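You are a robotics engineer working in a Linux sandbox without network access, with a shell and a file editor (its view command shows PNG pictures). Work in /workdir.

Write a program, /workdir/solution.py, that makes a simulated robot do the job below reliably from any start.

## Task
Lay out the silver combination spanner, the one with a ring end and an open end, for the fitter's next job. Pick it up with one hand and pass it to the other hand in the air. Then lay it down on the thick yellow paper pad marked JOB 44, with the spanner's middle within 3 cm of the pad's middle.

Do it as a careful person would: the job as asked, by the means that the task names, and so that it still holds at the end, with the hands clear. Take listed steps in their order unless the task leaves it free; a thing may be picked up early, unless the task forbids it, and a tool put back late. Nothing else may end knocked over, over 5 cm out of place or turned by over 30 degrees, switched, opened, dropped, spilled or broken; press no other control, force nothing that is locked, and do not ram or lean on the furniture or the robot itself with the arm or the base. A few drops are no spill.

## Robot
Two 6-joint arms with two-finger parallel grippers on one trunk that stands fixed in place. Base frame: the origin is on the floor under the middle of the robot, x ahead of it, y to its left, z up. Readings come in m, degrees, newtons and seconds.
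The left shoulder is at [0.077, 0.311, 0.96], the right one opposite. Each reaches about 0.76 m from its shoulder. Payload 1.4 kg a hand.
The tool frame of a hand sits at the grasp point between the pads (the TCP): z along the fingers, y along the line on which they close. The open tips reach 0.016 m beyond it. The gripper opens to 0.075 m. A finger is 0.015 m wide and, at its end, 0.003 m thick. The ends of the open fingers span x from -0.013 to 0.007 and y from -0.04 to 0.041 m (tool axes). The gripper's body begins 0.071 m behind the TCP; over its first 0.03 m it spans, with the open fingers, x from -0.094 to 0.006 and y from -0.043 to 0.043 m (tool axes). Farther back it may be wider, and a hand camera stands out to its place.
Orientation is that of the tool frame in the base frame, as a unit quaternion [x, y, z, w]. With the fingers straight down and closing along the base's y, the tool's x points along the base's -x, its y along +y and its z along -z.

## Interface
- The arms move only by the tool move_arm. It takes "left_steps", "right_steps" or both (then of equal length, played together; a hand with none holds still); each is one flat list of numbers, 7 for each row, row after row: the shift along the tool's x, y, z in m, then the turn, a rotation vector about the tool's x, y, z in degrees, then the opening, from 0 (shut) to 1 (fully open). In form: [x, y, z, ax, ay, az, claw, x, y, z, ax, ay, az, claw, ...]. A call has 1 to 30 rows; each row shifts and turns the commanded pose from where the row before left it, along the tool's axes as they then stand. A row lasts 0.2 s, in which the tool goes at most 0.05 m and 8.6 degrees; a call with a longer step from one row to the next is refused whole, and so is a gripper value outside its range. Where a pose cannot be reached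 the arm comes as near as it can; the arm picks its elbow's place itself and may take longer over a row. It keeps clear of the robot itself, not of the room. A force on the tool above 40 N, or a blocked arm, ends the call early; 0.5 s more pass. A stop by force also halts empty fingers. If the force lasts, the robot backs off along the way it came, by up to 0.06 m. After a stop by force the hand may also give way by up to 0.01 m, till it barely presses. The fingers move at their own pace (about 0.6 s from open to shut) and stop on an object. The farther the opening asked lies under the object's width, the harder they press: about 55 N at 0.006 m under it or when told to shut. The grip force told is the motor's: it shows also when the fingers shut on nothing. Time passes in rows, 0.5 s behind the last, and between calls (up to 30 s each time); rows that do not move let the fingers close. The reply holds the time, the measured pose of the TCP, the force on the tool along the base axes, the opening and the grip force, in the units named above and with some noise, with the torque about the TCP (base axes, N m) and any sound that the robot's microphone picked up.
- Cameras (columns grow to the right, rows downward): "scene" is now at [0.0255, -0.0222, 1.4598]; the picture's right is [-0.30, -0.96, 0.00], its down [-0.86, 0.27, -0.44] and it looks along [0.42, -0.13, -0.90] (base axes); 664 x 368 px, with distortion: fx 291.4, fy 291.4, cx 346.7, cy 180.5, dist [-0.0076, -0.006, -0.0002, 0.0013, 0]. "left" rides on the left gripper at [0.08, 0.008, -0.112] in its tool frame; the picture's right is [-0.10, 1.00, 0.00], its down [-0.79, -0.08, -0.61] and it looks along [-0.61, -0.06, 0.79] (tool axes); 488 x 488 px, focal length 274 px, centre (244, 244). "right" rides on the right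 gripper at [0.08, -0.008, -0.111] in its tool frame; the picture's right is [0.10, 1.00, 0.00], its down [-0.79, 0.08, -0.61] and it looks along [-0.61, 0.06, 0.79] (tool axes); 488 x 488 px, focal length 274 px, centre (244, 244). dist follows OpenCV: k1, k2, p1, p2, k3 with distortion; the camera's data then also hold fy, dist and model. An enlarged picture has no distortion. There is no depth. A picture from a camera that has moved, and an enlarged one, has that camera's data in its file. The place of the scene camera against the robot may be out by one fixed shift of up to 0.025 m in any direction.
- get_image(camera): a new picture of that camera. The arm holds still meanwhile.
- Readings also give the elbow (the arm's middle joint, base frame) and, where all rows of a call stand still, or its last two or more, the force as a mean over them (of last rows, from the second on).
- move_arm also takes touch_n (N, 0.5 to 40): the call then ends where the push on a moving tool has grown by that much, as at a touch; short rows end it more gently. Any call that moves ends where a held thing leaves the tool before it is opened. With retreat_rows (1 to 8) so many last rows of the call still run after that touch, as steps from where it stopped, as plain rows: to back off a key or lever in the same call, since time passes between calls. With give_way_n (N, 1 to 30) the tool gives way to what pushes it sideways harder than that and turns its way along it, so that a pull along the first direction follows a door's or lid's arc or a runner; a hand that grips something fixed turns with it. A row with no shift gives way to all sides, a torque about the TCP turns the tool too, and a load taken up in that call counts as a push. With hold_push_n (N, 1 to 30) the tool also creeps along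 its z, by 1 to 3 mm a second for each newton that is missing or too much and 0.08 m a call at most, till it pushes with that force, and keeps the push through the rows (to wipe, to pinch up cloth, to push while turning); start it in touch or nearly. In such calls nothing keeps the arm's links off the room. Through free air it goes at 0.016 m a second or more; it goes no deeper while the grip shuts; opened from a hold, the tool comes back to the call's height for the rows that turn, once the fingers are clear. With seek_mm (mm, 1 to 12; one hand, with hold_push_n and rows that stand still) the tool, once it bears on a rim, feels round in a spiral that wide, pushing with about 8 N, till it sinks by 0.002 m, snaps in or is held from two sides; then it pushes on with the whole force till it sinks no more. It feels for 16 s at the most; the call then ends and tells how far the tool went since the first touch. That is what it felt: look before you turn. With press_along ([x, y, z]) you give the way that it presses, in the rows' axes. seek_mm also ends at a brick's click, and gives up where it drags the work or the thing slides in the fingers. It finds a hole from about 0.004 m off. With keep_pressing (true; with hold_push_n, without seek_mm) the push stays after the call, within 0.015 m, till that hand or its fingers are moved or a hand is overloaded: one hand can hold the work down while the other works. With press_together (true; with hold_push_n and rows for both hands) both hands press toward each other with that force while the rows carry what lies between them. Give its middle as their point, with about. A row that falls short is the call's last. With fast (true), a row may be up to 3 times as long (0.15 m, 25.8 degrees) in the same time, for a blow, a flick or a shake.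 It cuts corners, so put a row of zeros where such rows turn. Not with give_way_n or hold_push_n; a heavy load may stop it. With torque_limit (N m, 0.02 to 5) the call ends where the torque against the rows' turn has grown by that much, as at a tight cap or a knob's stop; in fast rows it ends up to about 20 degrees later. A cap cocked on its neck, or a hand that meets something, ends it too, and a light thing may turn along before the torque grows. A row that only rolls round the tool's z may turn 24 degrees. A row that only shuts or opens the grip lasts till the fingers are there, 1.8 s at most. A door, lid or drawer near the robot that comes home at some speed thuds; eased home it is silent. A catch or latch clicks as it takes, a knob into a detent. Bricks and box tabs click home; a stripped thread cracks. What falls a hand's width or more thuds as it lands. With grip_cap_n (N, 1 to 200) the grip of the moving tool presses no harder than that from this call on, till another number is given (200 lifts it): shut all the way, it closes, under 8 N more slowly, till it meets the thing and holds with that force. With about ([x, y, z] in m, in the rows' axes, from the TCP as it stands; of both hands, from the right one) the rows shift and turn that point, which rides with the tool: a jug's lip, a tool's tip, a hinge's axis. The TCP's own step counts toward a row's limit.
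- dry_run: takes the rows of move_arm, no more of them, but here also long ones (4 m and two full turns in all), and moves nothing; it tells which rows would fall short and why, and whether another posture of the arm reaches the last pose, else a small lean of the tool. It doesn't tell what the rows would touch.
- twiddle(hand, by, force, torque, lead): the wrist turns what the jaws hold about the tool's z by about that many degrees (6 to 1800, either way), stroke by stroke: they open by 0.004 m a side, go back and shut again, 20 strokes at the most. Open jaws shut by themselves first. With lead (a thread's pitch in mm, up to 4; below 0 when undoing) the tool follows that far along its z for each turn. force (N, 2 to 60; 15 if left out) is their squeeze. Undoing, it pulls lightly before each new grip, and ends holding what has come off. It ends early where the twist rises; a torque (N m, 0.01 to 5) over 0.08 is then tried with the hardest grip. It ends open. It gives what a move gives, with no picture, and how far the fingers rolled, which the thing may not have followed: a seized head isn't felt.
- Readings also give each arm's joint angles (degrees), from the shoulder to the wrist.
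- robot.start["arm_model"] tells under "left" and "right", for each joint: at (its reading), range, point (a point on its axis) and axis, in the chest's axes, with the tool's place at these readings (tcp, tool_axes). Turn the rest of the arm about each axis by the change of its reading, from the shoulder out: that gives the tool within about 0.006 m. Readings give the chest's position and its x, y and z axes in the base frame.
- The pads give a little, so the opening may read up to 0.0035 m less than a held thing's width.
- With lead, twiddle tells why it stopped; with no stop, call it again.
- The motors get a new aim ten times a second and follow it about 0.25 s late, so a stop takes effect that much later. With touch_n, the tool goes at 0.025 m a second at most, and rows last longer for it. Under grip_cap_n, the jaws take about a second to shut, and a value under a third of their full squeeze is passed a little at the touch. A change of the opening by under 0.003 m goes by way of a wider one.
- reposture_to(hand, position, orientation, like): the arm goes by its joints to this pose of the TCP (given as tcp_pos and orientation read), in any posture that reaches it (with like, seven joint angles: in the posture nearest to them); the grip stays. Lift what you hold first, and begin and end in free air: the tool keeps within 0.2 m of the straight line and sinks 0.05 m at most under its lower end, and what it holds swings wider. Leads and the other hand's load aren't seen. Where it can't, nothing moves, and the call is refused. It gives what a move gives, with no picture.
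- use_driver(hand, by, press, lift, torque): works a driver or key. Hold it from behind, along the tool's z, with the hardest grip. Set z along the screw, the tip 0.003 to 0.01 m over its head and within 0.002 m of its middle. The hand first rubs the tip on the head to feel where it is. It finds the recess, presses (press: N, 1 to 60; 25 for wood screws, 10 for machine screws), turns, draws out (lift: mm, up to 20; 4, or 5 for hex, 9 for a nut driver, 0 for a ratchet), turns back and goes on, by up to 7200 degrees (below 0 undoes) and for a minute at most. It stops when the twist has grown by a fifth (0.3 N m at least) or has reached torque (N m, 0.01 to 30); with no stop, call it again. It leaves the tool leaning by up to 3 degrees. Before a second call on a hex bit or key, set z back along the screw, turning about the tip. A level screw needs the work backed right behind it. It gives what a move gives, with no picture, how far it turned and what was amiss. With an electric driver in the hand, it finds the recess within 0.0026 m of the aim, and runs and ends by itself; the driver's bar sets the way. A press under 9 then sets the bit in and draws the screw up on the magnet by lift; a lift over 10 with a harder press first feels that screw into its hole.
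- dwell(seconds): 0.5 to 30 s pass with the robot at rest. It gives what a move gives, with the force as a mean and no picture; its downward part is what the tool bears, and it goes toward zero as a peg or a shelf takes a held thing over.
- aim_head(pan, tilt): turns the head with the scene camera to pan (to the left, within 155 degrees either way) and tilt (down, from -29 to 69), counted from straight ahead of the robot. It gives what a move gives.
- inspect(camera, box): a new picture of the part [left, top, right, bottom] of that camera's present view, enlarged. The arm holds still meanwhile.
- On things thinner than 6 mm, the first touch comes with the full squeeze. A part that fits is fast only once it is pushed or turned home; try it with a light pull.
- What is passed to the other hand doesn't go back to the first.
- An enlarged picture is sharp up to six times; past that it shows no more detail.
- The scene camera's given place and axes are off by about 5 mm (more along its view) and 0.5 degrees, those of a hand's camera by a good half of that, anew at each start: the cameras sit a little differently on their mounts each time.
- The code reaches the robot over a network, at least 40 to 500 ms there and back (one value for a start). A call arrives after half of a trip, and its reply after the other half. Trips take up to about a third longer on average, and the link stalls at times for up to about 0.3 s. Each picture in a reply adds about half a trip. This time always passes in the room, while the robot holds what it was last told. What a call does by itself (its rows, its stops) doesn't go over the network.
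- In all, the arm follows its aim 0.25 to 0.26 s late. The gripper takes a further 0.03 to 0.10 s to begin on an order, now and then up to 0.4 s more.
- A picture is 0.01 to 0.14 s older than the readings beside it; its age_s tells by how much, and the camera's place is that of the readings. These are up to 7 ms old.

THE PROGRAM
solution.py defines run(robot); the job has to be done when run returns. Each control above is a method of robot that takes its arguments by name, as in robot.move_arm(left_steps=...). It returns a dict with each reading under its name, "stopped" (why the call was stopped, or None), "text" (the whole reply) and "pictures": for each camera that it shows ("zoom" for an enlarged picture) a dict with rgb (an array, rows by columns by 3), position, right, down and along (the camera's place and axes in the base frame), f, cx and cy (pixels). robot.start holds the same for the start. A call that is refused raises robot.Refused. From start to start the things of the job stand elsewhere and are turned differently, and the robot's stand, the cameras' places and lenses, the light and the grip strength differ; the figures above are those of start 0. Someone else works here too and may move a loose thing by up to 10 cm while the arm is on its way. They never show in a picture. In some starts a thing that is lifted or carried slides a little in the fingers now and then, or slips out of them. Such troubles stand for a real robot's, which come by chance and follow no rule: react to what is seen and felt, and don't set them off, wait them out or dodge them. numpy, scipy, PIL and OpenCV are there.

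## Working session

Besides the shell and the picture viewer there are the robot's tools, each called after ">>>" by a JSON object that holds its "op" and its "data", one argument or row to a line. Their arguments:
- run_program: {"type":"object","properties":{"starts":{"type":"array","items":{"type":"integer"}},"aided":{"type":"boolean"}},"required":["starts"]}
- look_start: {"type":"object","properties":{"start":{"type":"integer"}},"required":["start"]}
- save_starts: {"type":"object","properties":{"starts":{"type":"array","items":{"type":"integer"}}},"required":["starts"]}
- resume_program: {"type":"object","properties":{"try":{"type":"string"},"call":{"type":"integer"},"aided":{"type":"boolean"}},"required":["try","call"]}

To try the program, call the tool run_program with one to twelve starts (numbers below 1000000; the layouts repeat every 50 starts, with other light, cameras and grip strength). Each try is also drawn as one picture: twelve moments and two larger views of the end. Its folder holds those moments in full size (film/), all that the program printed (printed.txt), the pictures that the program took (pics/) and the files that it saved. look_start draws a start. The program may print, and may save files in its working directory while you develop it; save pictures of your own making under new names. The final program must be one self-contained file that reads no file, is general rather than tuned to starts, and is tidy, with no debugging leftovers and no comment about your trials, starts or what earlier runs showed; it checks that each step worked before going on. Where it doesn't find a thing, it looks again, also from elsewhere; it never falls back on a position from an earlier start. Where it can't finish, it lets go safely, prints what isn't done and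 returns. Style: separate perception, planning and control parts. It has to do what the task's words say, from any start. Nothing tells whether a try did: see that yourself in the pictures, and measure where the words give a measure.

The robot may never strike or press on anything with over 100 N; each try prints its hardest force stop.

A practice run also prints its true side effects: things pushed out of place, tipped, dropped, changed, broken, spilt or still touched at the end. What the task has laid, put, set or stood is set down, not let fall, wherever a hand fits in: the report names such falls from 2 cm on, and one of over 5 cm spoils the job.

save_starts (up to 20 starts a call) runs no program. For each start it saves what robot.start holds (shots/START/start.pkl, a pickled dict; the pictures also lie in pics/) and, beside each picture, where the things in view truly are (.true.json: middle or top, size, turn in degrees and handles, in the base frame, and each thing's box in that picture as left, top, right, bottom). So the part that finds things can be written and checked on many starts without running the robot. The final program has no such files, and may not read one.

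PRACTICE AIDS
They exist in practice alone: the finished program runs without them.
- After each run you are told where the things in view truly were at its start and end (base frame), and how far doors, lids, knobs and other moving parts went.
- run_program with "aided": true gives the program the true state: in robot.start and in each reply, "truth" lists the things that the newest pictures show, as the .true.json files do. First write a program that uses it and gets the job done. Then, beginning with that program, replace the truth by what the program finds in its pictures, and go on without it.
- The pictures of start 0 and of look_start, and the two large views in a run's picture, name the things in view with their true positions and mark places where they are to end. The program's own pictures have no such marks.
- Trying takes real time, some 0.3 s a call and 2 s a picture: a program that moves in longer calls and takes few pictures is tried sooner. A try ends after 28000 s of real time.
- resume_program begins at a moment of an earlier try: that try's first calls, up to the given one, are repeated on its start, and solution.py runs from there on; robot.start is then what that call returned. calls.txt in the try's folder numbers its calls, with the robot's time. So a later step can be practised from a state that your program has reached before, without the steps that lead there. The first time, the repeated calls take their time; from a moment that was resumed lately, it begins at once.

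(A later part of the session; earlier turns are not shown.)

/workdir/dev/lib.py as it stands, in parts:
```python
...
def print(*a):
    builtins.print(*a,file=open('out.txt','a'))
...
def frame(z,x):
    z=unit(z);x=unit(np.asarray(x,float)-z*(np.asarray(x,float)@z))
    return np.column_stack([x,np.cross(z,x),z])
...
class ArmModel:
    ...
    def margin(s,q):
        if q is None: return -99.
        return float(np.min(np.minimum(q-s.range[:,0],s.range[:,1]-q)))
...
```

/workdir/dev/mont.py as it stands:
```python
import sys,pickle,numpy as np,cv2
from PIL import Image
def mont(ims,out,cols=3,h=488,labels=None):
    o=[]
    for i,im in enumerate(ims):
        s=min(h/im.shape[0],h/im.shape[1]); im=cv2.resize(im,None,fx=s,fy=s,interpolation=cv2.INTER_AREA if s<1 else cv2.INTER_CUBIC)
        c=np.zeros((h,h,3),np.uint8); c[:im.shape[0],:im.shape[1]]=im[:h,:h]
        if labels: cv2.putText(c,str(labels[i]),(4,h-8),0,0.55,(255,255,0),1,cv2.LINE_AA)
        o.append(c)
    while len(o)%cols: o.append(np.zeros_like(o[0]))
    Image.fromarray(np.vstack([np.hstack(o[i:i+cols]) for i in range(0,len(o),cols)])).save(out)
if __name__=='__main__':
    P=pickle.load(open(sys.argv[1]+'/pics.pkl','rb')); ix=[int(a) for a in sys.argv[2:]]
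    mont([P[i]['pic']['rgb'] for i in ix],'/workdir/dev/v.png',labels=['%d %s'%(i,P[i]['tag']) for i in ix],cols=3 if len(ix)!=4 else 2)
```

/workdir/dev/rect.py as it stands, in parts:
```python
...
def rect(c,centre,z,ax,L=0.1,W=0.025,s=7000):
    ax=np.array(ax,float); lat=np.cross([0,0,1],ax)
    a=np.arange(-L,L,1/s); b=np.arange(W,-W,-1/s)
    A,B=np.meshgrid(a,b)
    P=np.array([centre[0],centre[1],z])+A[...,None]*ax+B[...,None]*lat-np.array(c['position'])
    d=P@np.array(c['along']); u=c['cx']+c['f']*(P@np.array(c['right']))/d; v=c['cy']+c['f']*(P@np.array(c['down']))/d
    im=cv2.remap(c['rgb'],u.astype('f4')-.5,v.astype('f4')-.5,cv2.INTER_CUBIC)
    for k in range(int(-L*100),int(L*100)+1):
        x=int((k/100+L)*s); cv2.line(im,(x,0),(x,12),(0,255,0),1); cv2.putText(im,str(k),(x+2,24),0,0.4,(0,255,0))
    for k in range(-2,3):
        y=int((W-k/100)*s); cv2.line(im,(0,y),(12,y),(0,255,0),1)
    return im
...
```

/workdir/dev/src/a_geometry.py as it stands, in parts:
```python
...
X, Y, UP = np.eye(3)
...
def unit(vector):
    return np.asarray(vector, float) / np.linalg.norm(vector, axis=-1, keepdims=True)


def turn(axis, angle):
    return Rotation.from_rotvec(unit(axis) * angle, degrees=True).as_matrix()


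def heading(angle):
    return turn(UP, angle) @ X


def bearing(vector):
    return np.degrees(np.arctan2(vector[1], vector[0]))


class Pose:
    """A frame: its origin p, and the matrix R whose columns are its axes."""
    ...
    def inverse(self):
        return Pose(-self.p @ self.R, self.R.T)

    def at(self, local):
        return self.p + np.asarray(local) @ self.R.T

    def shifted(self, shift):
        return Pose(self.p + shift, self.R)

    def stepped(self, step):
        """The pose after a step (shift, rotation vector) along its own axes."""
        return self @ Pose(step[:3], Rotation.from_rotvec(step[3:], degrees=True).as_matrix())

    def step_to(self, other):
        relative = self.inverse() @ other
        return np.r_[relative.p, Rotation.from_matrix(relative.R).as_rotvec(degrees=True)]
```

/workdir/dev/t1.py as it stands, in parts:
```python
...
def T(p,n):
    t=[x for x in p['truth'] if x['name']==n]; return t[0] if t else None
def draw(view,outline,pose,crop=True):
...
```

View /workdir/dev/v.png

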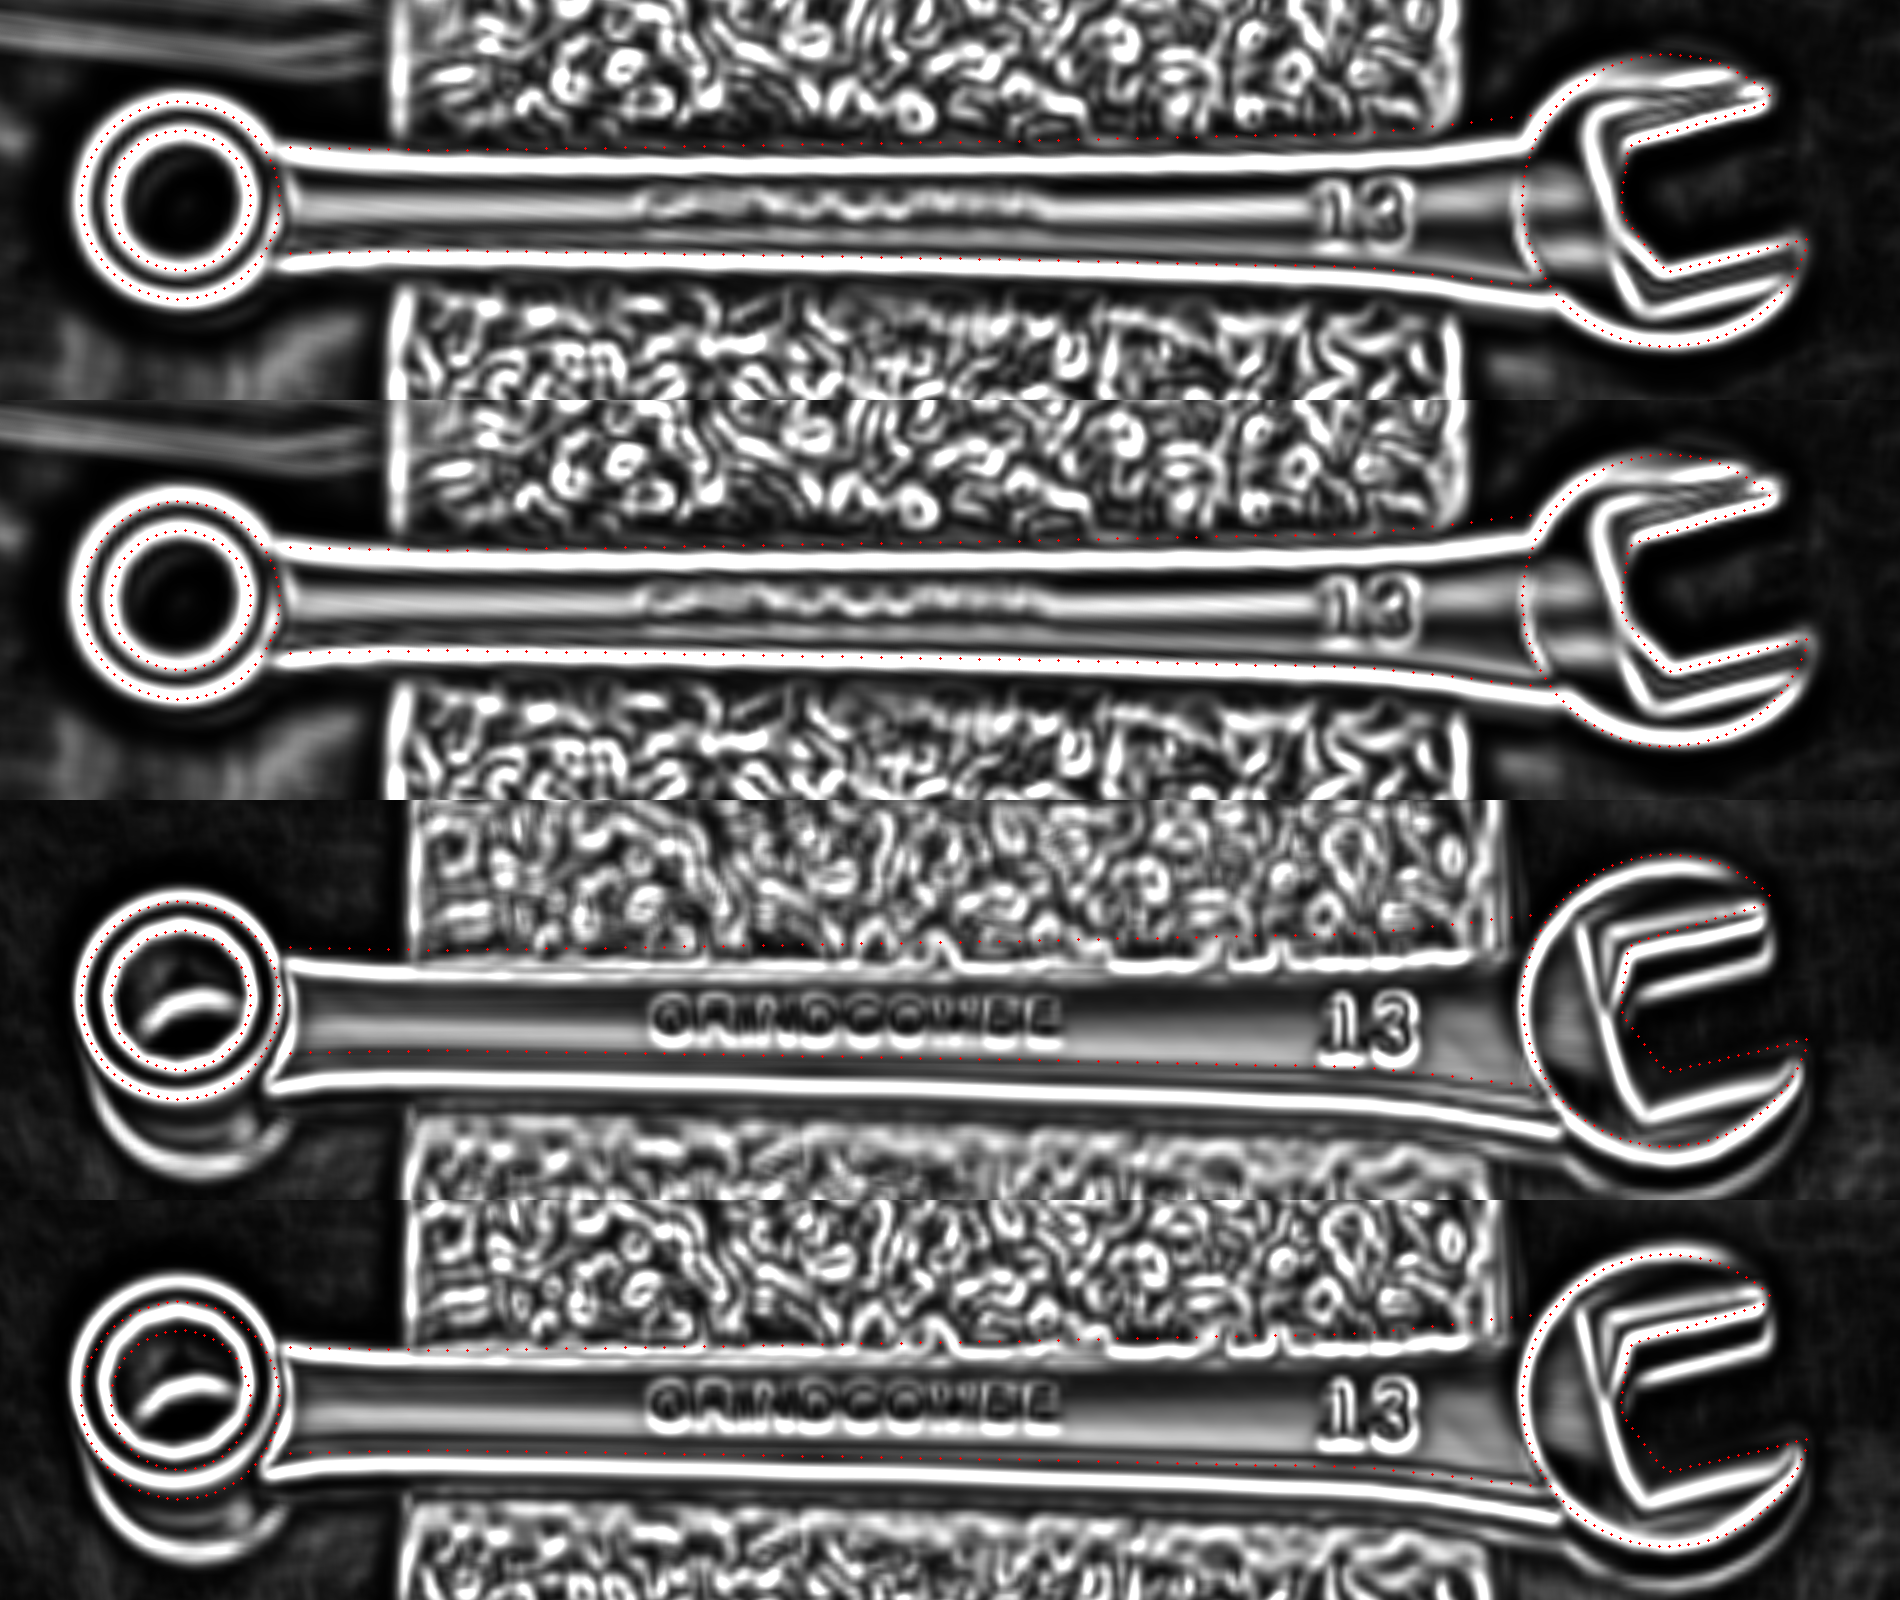

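```bash
cd /workdir/dev/src; cat > b_perception.py <<'E'
# ======================================================================================================
# Perception
# ======================================================================================================

BENCH_TOP = 0.76                        # nominal: it centres the searches, the hand cameras then measure
BLOCK_TOP = BENCH_TOP + 0.03            # the cork block, and about the other low things on the bench
PAD_TOP = BENCH_TOP + 0.008
PAD_HALF = np.array([0.0635, 0.038])
PAD_BINDING = 0.006
RING_AT, HEAD_AT = -0.077, 0.0718       # centres of the spanner's two ends, from its middle
SHANK = np.array([[-0.067, 0.0056], [-0.05, 0.005], [0.0, 0.0055], [0.042, 0.0062], [0.059, 0.0083]])


class Outline:
    """The edges of a flat thing: points in its own frame, each with its direction, height and part name."""

    def __init__(self):
        self.points, self.tangents = np.empty((0, 3)), np.empty((0, 3))
        self.half, self.wall, self.part = np.empty(0), np.empty(0, bool), np.empty(0, str)

    def add(self, part, corners, half_thickness, wall=True, spacing=0.001):
        """Add a run of edge that has the material on its left. Without a wall only its near rim shows."""
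        corners = np.c_[corners, np.zeros(len(corners))]
        run = np.r_[0, np.cumsum(np.linalg.norm(np.diff(corners, axis=0), axis=1))]
        count = int(run[-1] / spacing) + 1
        ends = np.column_stack([np.interp(np.linspace(0, run[-1], count + 1), run, c) for c in corners.T])
        self.points = np.vstack([self.points, (ends[1:] + ends[:-1]) / 2])
        self.tangents = np.vstack([self.tangents, unit(np.diff(ends, axis=0))])
        self.half = np.r_[self.half, [half_thickness] * count]
        self.wall = np.r_[self.wall, [wall] * count]
        self.part = np.r_[self.part, [part] * count]

    def edges(self, pose, eye):
        """Points, tangents and part names of the rims that show from eye, in the thing's frame."""
        sight = unit(pose.inverse().at(eye) - self.points)
        far = np.flatnonzero(self.wall & ((sight * np.cross(self.tangents, UP)).sum(axis=1) > 0.15))
        index = np.r_[np.arange(len(self.points)), far]
        heights = np.sign(sight[:, 2].mean()) * np.r_[self.half, -self.half[far]]
        return self.points[index] + np.outer(heights, UP), self.tangents[index], self.part[index]


def spanner_outline():
    """The spanner, with x from the ring toward the open end."""
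    def arc(centre, radius, first, last):
        angles = np.radians(np.linspace(first, last, 40))
        return centre + radius * np.c_[np.cos(angles), np.sin(angles)]

    ring, head = (RING_AT, 0.0), (HEAD_AT, 0.0015)
    jaw = [[0.0858, -0.0024], [0.0716, -0.0057], [0.0668, 0.0003], [0.0678, 0.0071], [0.0815, 0.0109]]
    outline = Outline()
    outline.add("ring", arc(ring, 0.0099, 32, 328), 0.0045)
    outline.add("ring", arc(ring, 0.0099, -32, 32), 0.0045, wall=False)
    outline.add("ring", arc(ring, 0.007, 360, 0), 0.0045)
    outline.add("shank", SHANK[::-1], 0.0018, spacing=0.002)
    outline.add("shank", SHANK * [1, -1], 0.0018, spacing=0.002)
    outline.add("head", arc(head, 0.0144, 44, 150), 0.0027)
    outline.add("head", arc(head, 0.0144, 150, 224), 0.0027, wall=False)
    outline.add("head", arc(head, 0.0144, 224, 342), 0.0027)
    outline.add("head", jaw, 0.0027)
    return outline


def pad_outline():
    """The pad's yellow face; the red binding lies along its +y side."""
    long, wide = PAD_HALF
    corners = [[-long, -wide], [long, -wide], [long, wide - PAD_BINDING], [-long, wide - PAD_BINDING]]
    outline = Outline()
    for part, first, second in zip(("foot", "right", "top", "left"), corners, corners[1:] + corners[:1]):
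        outline.add(part, [first, second], 0.0, wall=False, spacing=0.002)
    return outline


SPANNER, PAD = spanner_outline(), pad_outline()


def edge_field(image):
    """Edge direction (as a doubled angle) at each pixel, about equally strong for faint and bold edges."""
    smooth = cv2.GaussianBlur(image, (0, 0), 0.8)
    across, down = (cv2.Sobel(smooth, cv2.CV_32F, dx, 1 - dx, scale=1 / 8) for dx in (1, 0))
    scale = 2 * cv2.GaussianBlur((across ** 2 + down ** 2).mean(axis=2), (0, 0), 2.0) + 1.5 ** 2
    return np.dstack([(across ** 2 - down ** 2).mean(axis=2), (2 * across * down).mean(axis=2)]) / scale[..., None]


def doubled(directions):
    return np.c_[directions[:, 0] ** 2 - directions[:, 1] ** 2, 2 * directions[:, 0] * directions[:, 1]]


def sample(image, pixels):
    return cv2.remap(image, pixels.astype(np.float32), None, cv2.INTER_LINEAR)


def correlate(image, kernel):
    return cv2.filter2D(image, -1, kernel.astype(np.float32), borderType=cv2.BORDER_CONSTANT)


def gripper_screens(tool, width):
    """A gripper's body and two fingers, each as the corners of a convex body, with some margin."""
    def slab(xs, ys, z):
        return [(x, y, z) for x in xs for y in ys]

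    bodies = [slab((-0.094, 0.012), (-0.07, 0.07), -0.06) + slab((-0.094, 0.012), (-0.07, 0.07), -0.1)]
    for side in (1, -1):
        bodies.append(slab((-0.003, 0.009), side * (width / 2 + np.array([-0.001, 0.006])), 0.019)
                      + slab((-0.07, 0.009), side * (width / 2 + np.array([-0.001, 0.027])), -0.06))
    return [tool.at(body) for body in bodies]


class View:
    """A picture and its camera. The convex bodies in `screens` hide what lies behind them."""

    def __init__(self, picture, screens=()):
        self.rgb = picture["rgb"].astype(np.float32)
        self.eye = np.array(picture["position"], float)
        self.axes = unit([picture["right"], picture["down"], picture["along"]])
        self.focal = np.array([picture["f"], picture.get("fy", picture["f"])])
        self.centre = np.array([picture["cx"], picture["cy"]]) - 0.5
        hidden = np.ones(self.rgb.shape[:2], np.uint8)
        hidden[2:-2, 2:-2] = 0
        for body in screens:
            cv2.fillConvexPoly(hidden, cv2.convexHull(self.project(body).astype(np.int32)), 1)
        self.clear = 1 - hidden.astype(np.float32)
        self.field = edge_field(self.rgb)
        bench_grey = np.maximum(np.median(self.rgb[hidden == 0], axis=0), 1)
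        self.colours = cv2.GaussianBlur(self.rgb, (0, 0), 1.0) / bench_grey

    def project(self, points):
        local = (np.asarray(points) - self.eye) @ self.axes.T
        return self.centre + self.focal * local[..., :2] / np.maximum(local[..., 2:], 1e-3)

    def slide(self, points, height):
        """Move points along their lines of sight to the given height."""
        rays = np.asarray(points) - self.eye
        return self.eye + rays * (height - self.eye[2]) / rays[..., 2:]

    def shows(self, points):
        return sample(self.clear, self.project(points)[None])[0] > 0.99


class TopView:
    """A view as seen from straight above on a level plane: columns run along x and rows along y."""

    def __init__(self, view, centre, reach, cell):
        self.view, self.centre, self.cell = view, np.array(centre, float), cell
        xs, ys = (np.arange(c - r, c + r, cell) for c, r in zip(centre, reach))
        self.points = np.dstack([*np.meshgrid(xs, ys), np.full((len(ys), len(xs)), centre[2])])
        self.pixels = view.project(self.points)
        self.clear = cv2.erode(self.of(view.clear), np.ones((5, 5)))

    def of(self, image):
        return sample(image, self.pixels)

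    def peaks(self, scores, count, apart):
        """The cells with the best scores, at least `apart` from each other."""
        scores, cells = scores.copy(), []
        for _ in range(count):
            cell = cv2.minMaxLoc(scores)[3]
            cells.append(cell[::-1])
            cv2.circle(scores, cell, int(apart / self.cell), -1e9, -1)
        return cells


class Sighting:
    """A thing's pose and, for each part of its outline, the share in view and the share of that borne out."""

    def __init__(self, pose, shown, support):
        self.pose, self.shown, self.support = pose, shown, support
        self.score = sum(shown[part] * (support[part] - 0.45) for part in shown)
        self.whole = False

    def bears_out(self, part, shown, support):
        return self.shown[part] >= shown and self.support[part] >= support


def fit(view, outline, start, expected, spread, slack):
    """Pull an outline from the pose `start` onto the picture's edges, which are first sought within `slack`.

    It is held to the pose `expected` by `spread`, the standard deviations of shift and turn in its own axes.
    """
    pose, spread = start, np.array(spread, float)
    per_metre = view.focal[0] / np.linalg.norm(start.p - view.eye)
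    finest = max(0.8, 0.0004 * per_metre)
    steps = np.linspace(-2.5, 2.5, 21)
    for width in np.r_[np.geomspace(max(slack * per_metre, finest), finest, 20), [finest] * 12]:
        local, tangents, parts = outline.edges(pose, view.eye)
        pixels, shown = view.project(pose.at(local)), view.shows(pose.at(local))
        normals = unit(view.project(pose.at(local + 1e-4 * tangents)) - pixels)[:, ::-1] * [1, -1]
        probes = sample(view.field, pixels[:, None] + width * steps[:, None] * normals[:, None])
        strength = np.maximum((probes * doubled(normals)[:, None]).sum(axis=2), 0) * shown[:, None]
        pull = strength ** 2 * np.exp(-steps ** 2 / 2)
        offsets = width * (pull @ steps) / (pull.sum(axis=1) + 1e-6)
        weights = np.minimum(pull.max(axis=1) / 0.25, 1) / (3 * width) ** 2
        slopes = np.column_stack([((view.project(pose.stepped(nudge).at(local)) - pixels) * normals).sum(axis=1)
                                  for nudge in np.diag(spread) * 0.01]) / 0.01
        system = slopes.T @ (weights[:, None] * slopes) + np.eye(6)
        drive = slopes.T @ (weights * offsets) + pose.step_to(expected) / spread
        pose = pose.stepped(np.linalg.solve(system, drive) * spread)
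    borne = np.minimum(strength[:, np.abs(steps) <= 1].max(axis=1) / 0.5, 1)
    members = {str(part): parts == part for part in np.unique(parts)}
    return Sighting(pose, {part: shown[of].mean() for part, of in members.items()},
                    {part: borne[of].sum() / max(shown[of].sum(), 1) for part, of in members.items()})


def spanner_candidates(top, yaws, heights, count):
    """Slide the spanner's ring, shank and head over a top view; give the poses where the three agree best."""
    view, level = top.view, top.centre[2]
    field = cv2.GaussianBlur(edge_field(top.of(view.rgb)) * top.clear[..., None], (0, 0), 0.001 / top.cell)

    def agreement(attitude, part, anchor):
        pose = Pose(top.centre, attitude)
        local, tangents, parts = SPANNER.edges(pose, view.eye)
        points = view.slide(pose.at(local[parts == part] - anchor * X), level)
        cells = np.rint((points - top.centre)[:, 1::-1] / top.cell).astype(int)
        half = np.abs(cells).max(axis=0)
        kernel = np.zeros((*(2 * half + 1), 2))
        np.add.at(kernel, tuple((cells + half).T), -doubled(tangents[parts == part] @ attitude.T) / len(cells))
        return np.sqrt(np.maximum(sum(correlate(field[..., k], kernel[..., k]) for k in (0, 1)), 0))

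    def offset_by(scores, offset):
        return cv2.warpAffine(scores, np.c_[np.eye(2), -offset[:2] / top.cell], scores.shape[::-1])

    best, choice, options = np.zeros_like(top.clear), np.zeros(top.clear.shape, int), []
    ring = agreement(np.eye(3), "ring", RING_AT)
    for yaw in yaws:
        shank = agreement(turn(UP, yaw), "shank", 0.0)
        for attitude in (turn(UP, yaw), turn(UP, yaw) @ turn(X, 180)):
            head = agreement(attitude, "head", HEAD_AT)
            for height in heights:
                along = heading(yaw) * (view.eye[2] - level) / (view.eye[2] - height)
                scores = shank + offset_by(ring, RING_AT * along) + offset_by(head, HEAD_AT * along)
                choice[scores > best] = len(options)
                best = np.maximum(best, scores)
                options.append((height, attitude))
    picks = [(top.points[cell], *options[choice[cell]]) for cell in top.peaks(best, count, apart=0.006)]
    return [Pose(view.slide(point, height), attitude) for point, height, attitude in picks]


def find_spanner(view, expected, shift, swing, rise):
    """Look for the spanner within `shift` sideways, `swing` in yaw and `rise` in height of the expected pose.

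    Gives None unless the picture bears out the shank and an end; with both ends the sighting is `whole`.
    """
    top = TopView(view, expected.p, (shift + 0.11, shift + 0.11), 0.001)
    yaws = bearing(expected.R[:, 0]) + np.arange(-swing, swing + 1, 2)
    heights = expected.p[2] + np.linspace(-rise, rise, 2 * int(rise / np.linalg.norm(expected.p - view.eye) / 0.025) + 3)
    spread = (shift, shift, rise, 2, 10, swing)
    best = max((fit(view, SPANNER, start, Pose(expected.p, start.R), spread, slack=0.002)
                for start in spanner_candidates(top, yaws, heights, 5)), key=lambda sighting: sighting.score)
    ends = [best.bears_out(end, shown=0.6, support=0.55) for end in ("ring", "head")]
    best.whole = all(ends)
    return best if best.bears_out("shank", shown=0.5, support=0.6) and any(ends) else None


def track_spanner(view, known):
    """Correct the spanner's place and yaw from close by, where only one end shows; its height stays."""
    spread = (0.006, 0.006, 0.0002, 0.2, 0.2, 3)
    starts = [known.shifted(known.R @ [along, across, 0]) for along in (-0.005, 0, 0.005) for across in (-0.004, 0.004)]
    best = max((fit(view, SPANNER, start, known, spread, slack=0.003) for start in starts),
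               key=lambda sighting: sighting.score)
    end_seen = any(best.bears_out(end, shown=0.5, support=0.55) for end in ("ring", "head"))
    return best.pose if best.bears_out("shank", shown=0.3, support=0.7) and end_seen else None


def is_yellow(colours):
    red, green, blue = np.moveaxis(colours, -1, 0)
    return (green > 1.4) & (green > 0.9 * red) & (green < 1.2 * red) & (blue < 0.86 * green)


def is_red(colours):
    red, green, blue = np.moveaxis(colours, -1, 0)
    return (red > 1.35 * green) & (red > 1.35 * blue)


def find_pad(view, centre, reach):
    """Look for a yellow rectangle of the pad's size with a red binding; `whole` if its place is fixed both ways."""
    top = TopView(view, [*centre[:2], PAD_TOP], reach, 0.002)
    yellow = is_yellow(top.of(view.colours)).astype(np.float32)
    marks = np.arange(-45, 46) * top.cell
    grid = np.dstack(np.meshgrid(marks, marks))
    yaws, scores = np.arange(0, 180, 4), []
    for yaw in yaws:
        beyond = (np.abs(grid @ turn(UP, yaw)[:2, :2]) - PAD_HALF + [0, PAD_BINDING / 2]).max(axis=2)
        face, border = beyond < 0, (beyond > 0.003) & (beyond < 0.014)
        scores.append((correlate((1.5 * yellow - 0.5) * top.clear, face) - correlate(yellow * top.clear, border))
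                      / face.sum())
    scores, sightings = np.array(scores), []
    for cell in top.peaks(scores.max(axis=0), 2, apart=0.05):
        if scores[:, cell[0], cell[1]].max() < 0.2:
            continue
        for half_turn in (0, 180):
            attitude = turn(UP, yaws[scores[:, cell[0], cell[1]].argmax()] + half_turn)
            start = Pose(top.points[cell] + attitude[:, 1] * PAD_BINDING / 2, attitude)
            sighting = fit(view, PAD, start, start, (0.02, 0.02, 0.012, 3, 3, 6), slack=0.004)
            binding = sighting.pose.at([[x, PAD_HALF[1] - PAD_BINDING / 2, 0] for x in np.linspace(-0.058, 0.058, 30)])
            shown = view.shows(binding)
            redness = is_red(sample(view.colours, view.project(binding)[None])[0])[shown].sum()
            if shown.sum() < 8 or redness > 0.3 * shown.sum():
                sighting.score += redness / len(binding)
                sightings.append(sighting)
    if not sightings:
        return None
    best = max(sightings, key=lambda sighting: sighting.score)
    best.whole = all(any(best.bears_out(side, shown=0.4, support=0.55) for side in pair)
                     for pair in (("foot", "top"), ("left", "right")))
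    return best


def find_cork(view, centre, reach):
    """Points that cover the top of the cork block, as far as the view shows it."""
    top = TopView(view, [*centre[:2], BLOCK_TOP], reach, 0.001)
    red, green, blue = np.moveaxis(cv2.GaussianBlur(top.of(view.colours), (0, 0), 1.5), -1, 0)
    cork = (red > 1.45) & (green > 0.68 * red) & (green < 0.89 * red) & (blue < 0.88 * green) & (top.clear > 0.5)
    cork = cv2.morphologyEx(cork.astype(np.uint8), cv2.MORPH_OPEN, np.ones((5, 5)))
    cork = cv2.morphologyEx(cork, cv2.MORPH_CLOSE, np.ones((25, 25)))
    covered = np.zeros_like(cork)
    for patch in cv2.findContours(cork, cv2.RETR_EXTERNAL, cv2.CHAIN_APPROX_SIMPLE)[0]:
        if cv2.contourArea(patch) * top.cell ** 2 > 0.0008:
            cv2.fillConvexPoly(covered, cv2.convexHull(patch), 1)
    return top.points[::4, ::4][covered[::4, ::4] > 0]


E
cd /workdir; cat > dev/t4.py <<'E'
exec(open('dev/t1.py').read().split("if __name__")[0])
def tool(r,h): return Pose(r[h+'_tcp_pos'],Rotation.from_quat(r[h+'_orientation']).as_matrix())
ims=[];lab=[]
for s in range(1,11):
    P=pickle.load(open(f'runs/008_start{s}/pics.pkl','rb')); print('start',s)
    for i,p in enumerate(P):
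        if p['tag'] not in ('wide','overpad','down','hover','end'): continue
        h=p['cam']; v=View(p['pic'],gripper_screens(tool(p['r'],h),p['r'][h+'_grip_width']) if h!='scene' else ())
        t0=time.time()
        if p['tag'] in('wide','hover'):
            k=find_cork(v,[0.58,0.0],(0.26,0.35)); 
            print('   cork',h,len(k),(k.min(0)-T(p,'spanner')['centre'])*1000,(k.max(0)-T(p,'spanner')['centre'])*1000)
            if h!='scene': continue
        t=T(p,'job card pad')
        if not t: continue
        c0=np.array(t['centre'])+[0,0,0.004]
        g=find_pad(v,[0.58,-0.05],(0.28,0.42)) if p['tag']=='wide' else find_pad(v,c0+[0.02,0.02,0],(0.2,0.2))
        if g is None: print('  ',i,h,p['tag'],'NONE'); ims.append(p['pic']['rgb']);lab.append('%d none'%s); continue
        print('  %2d %5s %-9s'%(i,h,p['tag']),'%.1fs'%(time.time()-t0),g.whole,'d',(g.pose.p-c0)*1000,round((bearing(g.pose.R[:,0])-t['yaw']+180)%360-180,1),np.array(list(g.support.values()))*100,np.array(list(g.shown.values()))*100)
        if h!='scene': ims.append(draw(v,PAD,g.pose,False));lab.append('%d %s'%(s,p['tag']))
mont(ims[:20],'dev/v.png',cols=5,h=380,labels=lab)
E
python3 dev/t4.py
```

```text
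start 1
   cork scene 456 [-12. -54.  -2.] [48. 58. -2.]
   1 scene wide      1.6s True d [ 2.8 -1.7 16.4] -0.2 [100.   99.6 100.   99.9] [100. 100. 100. 100.]
   cork left 396 [-32. -54.  -2.] [24. 50. -2.]
start 2
   cork scene 414 [-22. -50.  -2.] [34. 58. -2.]
   1 scene wide      1.3s True d [4.2 4.3 4.2] 0.3 [ 99.5 100.  100.  100. ] [100. 100. 100. 100.]
   cork left 413 [-30. -54.  -2.] [30. 50. -2.]
  18 right overpad   0.6s True d [ 4.2  0.8 -2.5] -0.4 [100.   75.   13.4 100. ] [100.  100.   27.8  79.7]
  19 scene overpad   0.5s True d [4.4 4.2 3.6] 0.4 [100.   78.   78.   84.2] [100. 100. 100. 100.]
  20 right down      0.6s True d [ 4.4  1.  -3. ] 0.0 [100.   79.2  40.9 100. ] [100.  100.   33.3  76.6]
  22 scene end       0.5s True d [4.5 4.8 2.7] 0.5 [100.   77.9  66.5 100. ] [100. 100. 100. 100.]
start 3
   cork scene 461 [-14. -58.  -2.] [50. 50. -2.]
   1 scene wide      1.5s True d [14.8 -8.6  2.2] 0.4 [ 99.5 100.  100.   99.2] [100. 100. 100. 100.]
   cork left 365 [-34. -46.  -2.] [26. 54. -2.]
start 4
   cork scene 441 [-28. -62.  -2.] [32. 46. -2.]
   1 scene wide      1.6s True d [-0.6 -9.8  6.6] 0.3 [100.   99.5  99.4  99.8] [100. 100. 100. 100.]
   cork left 409 [-32. -54.  -2.] [28. 50. -2.]
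start 5
   cork scene 446 [-44. -56.  -2.] [16. 52. -2.]
   1 scene wide      1.9s True d [-13.3  -4.    2.9] -0.9 [ 99.9 100.  100.   99.6] [100. 100. 100. 100.]
   cork left 392 [-36. -56.  -2.] [20. 48. -2.]
  18 right overpad   0.7s True d [ 0.2  1.9 -2.4] 1.7 [ 87.2 100.   95.2  81.3] [100.   52.8 100.   98.4]
  19 scene overpad   0.9s True d [-13.3  -3.9   2.7] -0.9 [ 88.1  46.3 100.  100. ] [100. 100. 100. 100.]
  20 right down      0.9s True d [-2.1  3.5 -4. ] 2.1 [ 87.8 100.  100.   82.7] [95.3 55.6 88.9 89.1]
  22 scene end       0.8s True d [-12.2  -4.5   0.7] -0.7 [100. 100. 100. 100.] [100. 100. 100. 100.]
start 6
   cork scene 462 [-18. -50.  -2.] [46. 58. -2.]
   1 scene wide      1.6s True d [17.1  2.7  1.2] 0.0 [ 99.9 100.  100.   98.8] [100. 100. 100. 100.]
   cork left 450 [-26. -58.  -2.] [38. 54. -2.]
  18 right overpad   0.6s True d [ 1.2  1.5 -2.9] 1.3 [ 86.9 100.  100.   76.2] [100.   94.4 100.   71.9]
  19 scene overpad   0.6s True d [18.4  2.6 -0.4] 0.0 [ 86.5  84.1 100.   84.4] [100. 100. 100. 100.]
  20 right down      0.8s True d [ 0.1  1.6 -3.9] 1.4 [ 88.5 100.  100.   78.1] [100.  100.  100.   64.1]
  22 scene end       0.9s True d [19.1  2.2 -1.7] 0.1 [ 87.  100.  100.   86.8] [100. 100. 100. 100.]
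start 7
   cork scene 421 [-36. -56.  -2.] [24. 48. -2.]
   1 scene wide      1.7s True d [ 0.1 -5.7 -1.1] 0.8 [ 98.9 100.  100.  100. ] [100. 100. 100. 100.]
   cork left 424 [-28. -52.  -2.] [32. 52. -2.]
  18 right overpad   0.8s True d [-3.9 -1.1  1.3] 0.8 [100.   73.6  40.6 100. ] [ 85.9 100.   25.   82.8]
  19 scene overpad   0.6s True d [-3.3 -5.9  0.6] 1.0 [98.2 88.9 56.3 77.7] [100. 100. 100. 100.]
  20 right down      0.6s True d [-1.9 -3.6 -0.7] 0.7 [100.   79.1  46.8 100. ] [ 89.1 100.   22.2  82.8]
  22 scene end       0.5s True d [ 0.9 -5.8 -2.3] 0.1 [100.   77.8  68.  100. ] [100. 100. 100. 100.]
start 8
   cork scene 447 [-34. -62.  -2.] [26. 46. -2.]
   1 scene wide      1.6s True d [-9.  -9.  15.1] 0.3 [100. 100. 100. 100.] [100. 100. 100. 100.]
   cork left 389 [-34. -54.  -2.] [26. 50. -2.]
  18 right overpad   0.7s True d [-2.1  5.5 -9.1] 5.2 [100.   18.7  75.  100. ] [ 84.4  47.2 100.   79.7]
  19 scene overpad   0.7s True d [-16.2  -8.6  15.5] 0.7 [ 63.1  80.8  76.9 100. ] [100. 100. 100. 100.]
  20 right down      0.9s False d [ -4.9  34.9 -11.3] 4.4 [90.  13.2  0.  92.9] [87.5 63.9  0.  82.8]
  22 scene end       0.8s True d [-9.4 -9.3 15. ] 0.6 [100. 100. 100. 100.] [100. 100. 100. 100.]
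start 9
   cork scene 440 [-24. -56.  -2.] [36. 52. -2.]
   1 scene wide      1.8s True d [-1.4 -2.  11.3] -0.4 [100. 100. 100. 100.] [100. 100. 100. 100.]
   cork left 396 [-24. -56.  -2.] [32. 52. -2.]
start 10
   cork scene 467 [-18. -50.  -2.] [46. 58. -2.]
   1 scene wide      1.7s True d [10.7 -0.3  6.2] 0.5 [ 99.9 100.  100.   99.2] [100. 100. 100. 100.]
   cork left 421 [-34. -50.  -2.] [26. 54. -2.]
  18 right overpad   0.6s True d [-3.7  2.7  4.3] -0.0 [ 83.2 100.  100.   87.8] [ 70.3 100.  100.  100. ]
  19 scene overpad   0.7s True d [10.6 -0.3  6.6] 0.5 [ 80.7 100.   84.8  95.6] [100. 100. 100. 100.]
  20 right down      0.6s True d [-4.3  2.7  3.5] -0.3 [ 90.9 100.  100.   87.7] [ 71.9 100.  100.  100. ]
  22 scene end       0.6s True d [10.8 -0.2  6.9] 0.5 [ 89.2 100.  100.   88.6] [100. 100. 100. 100.]
```

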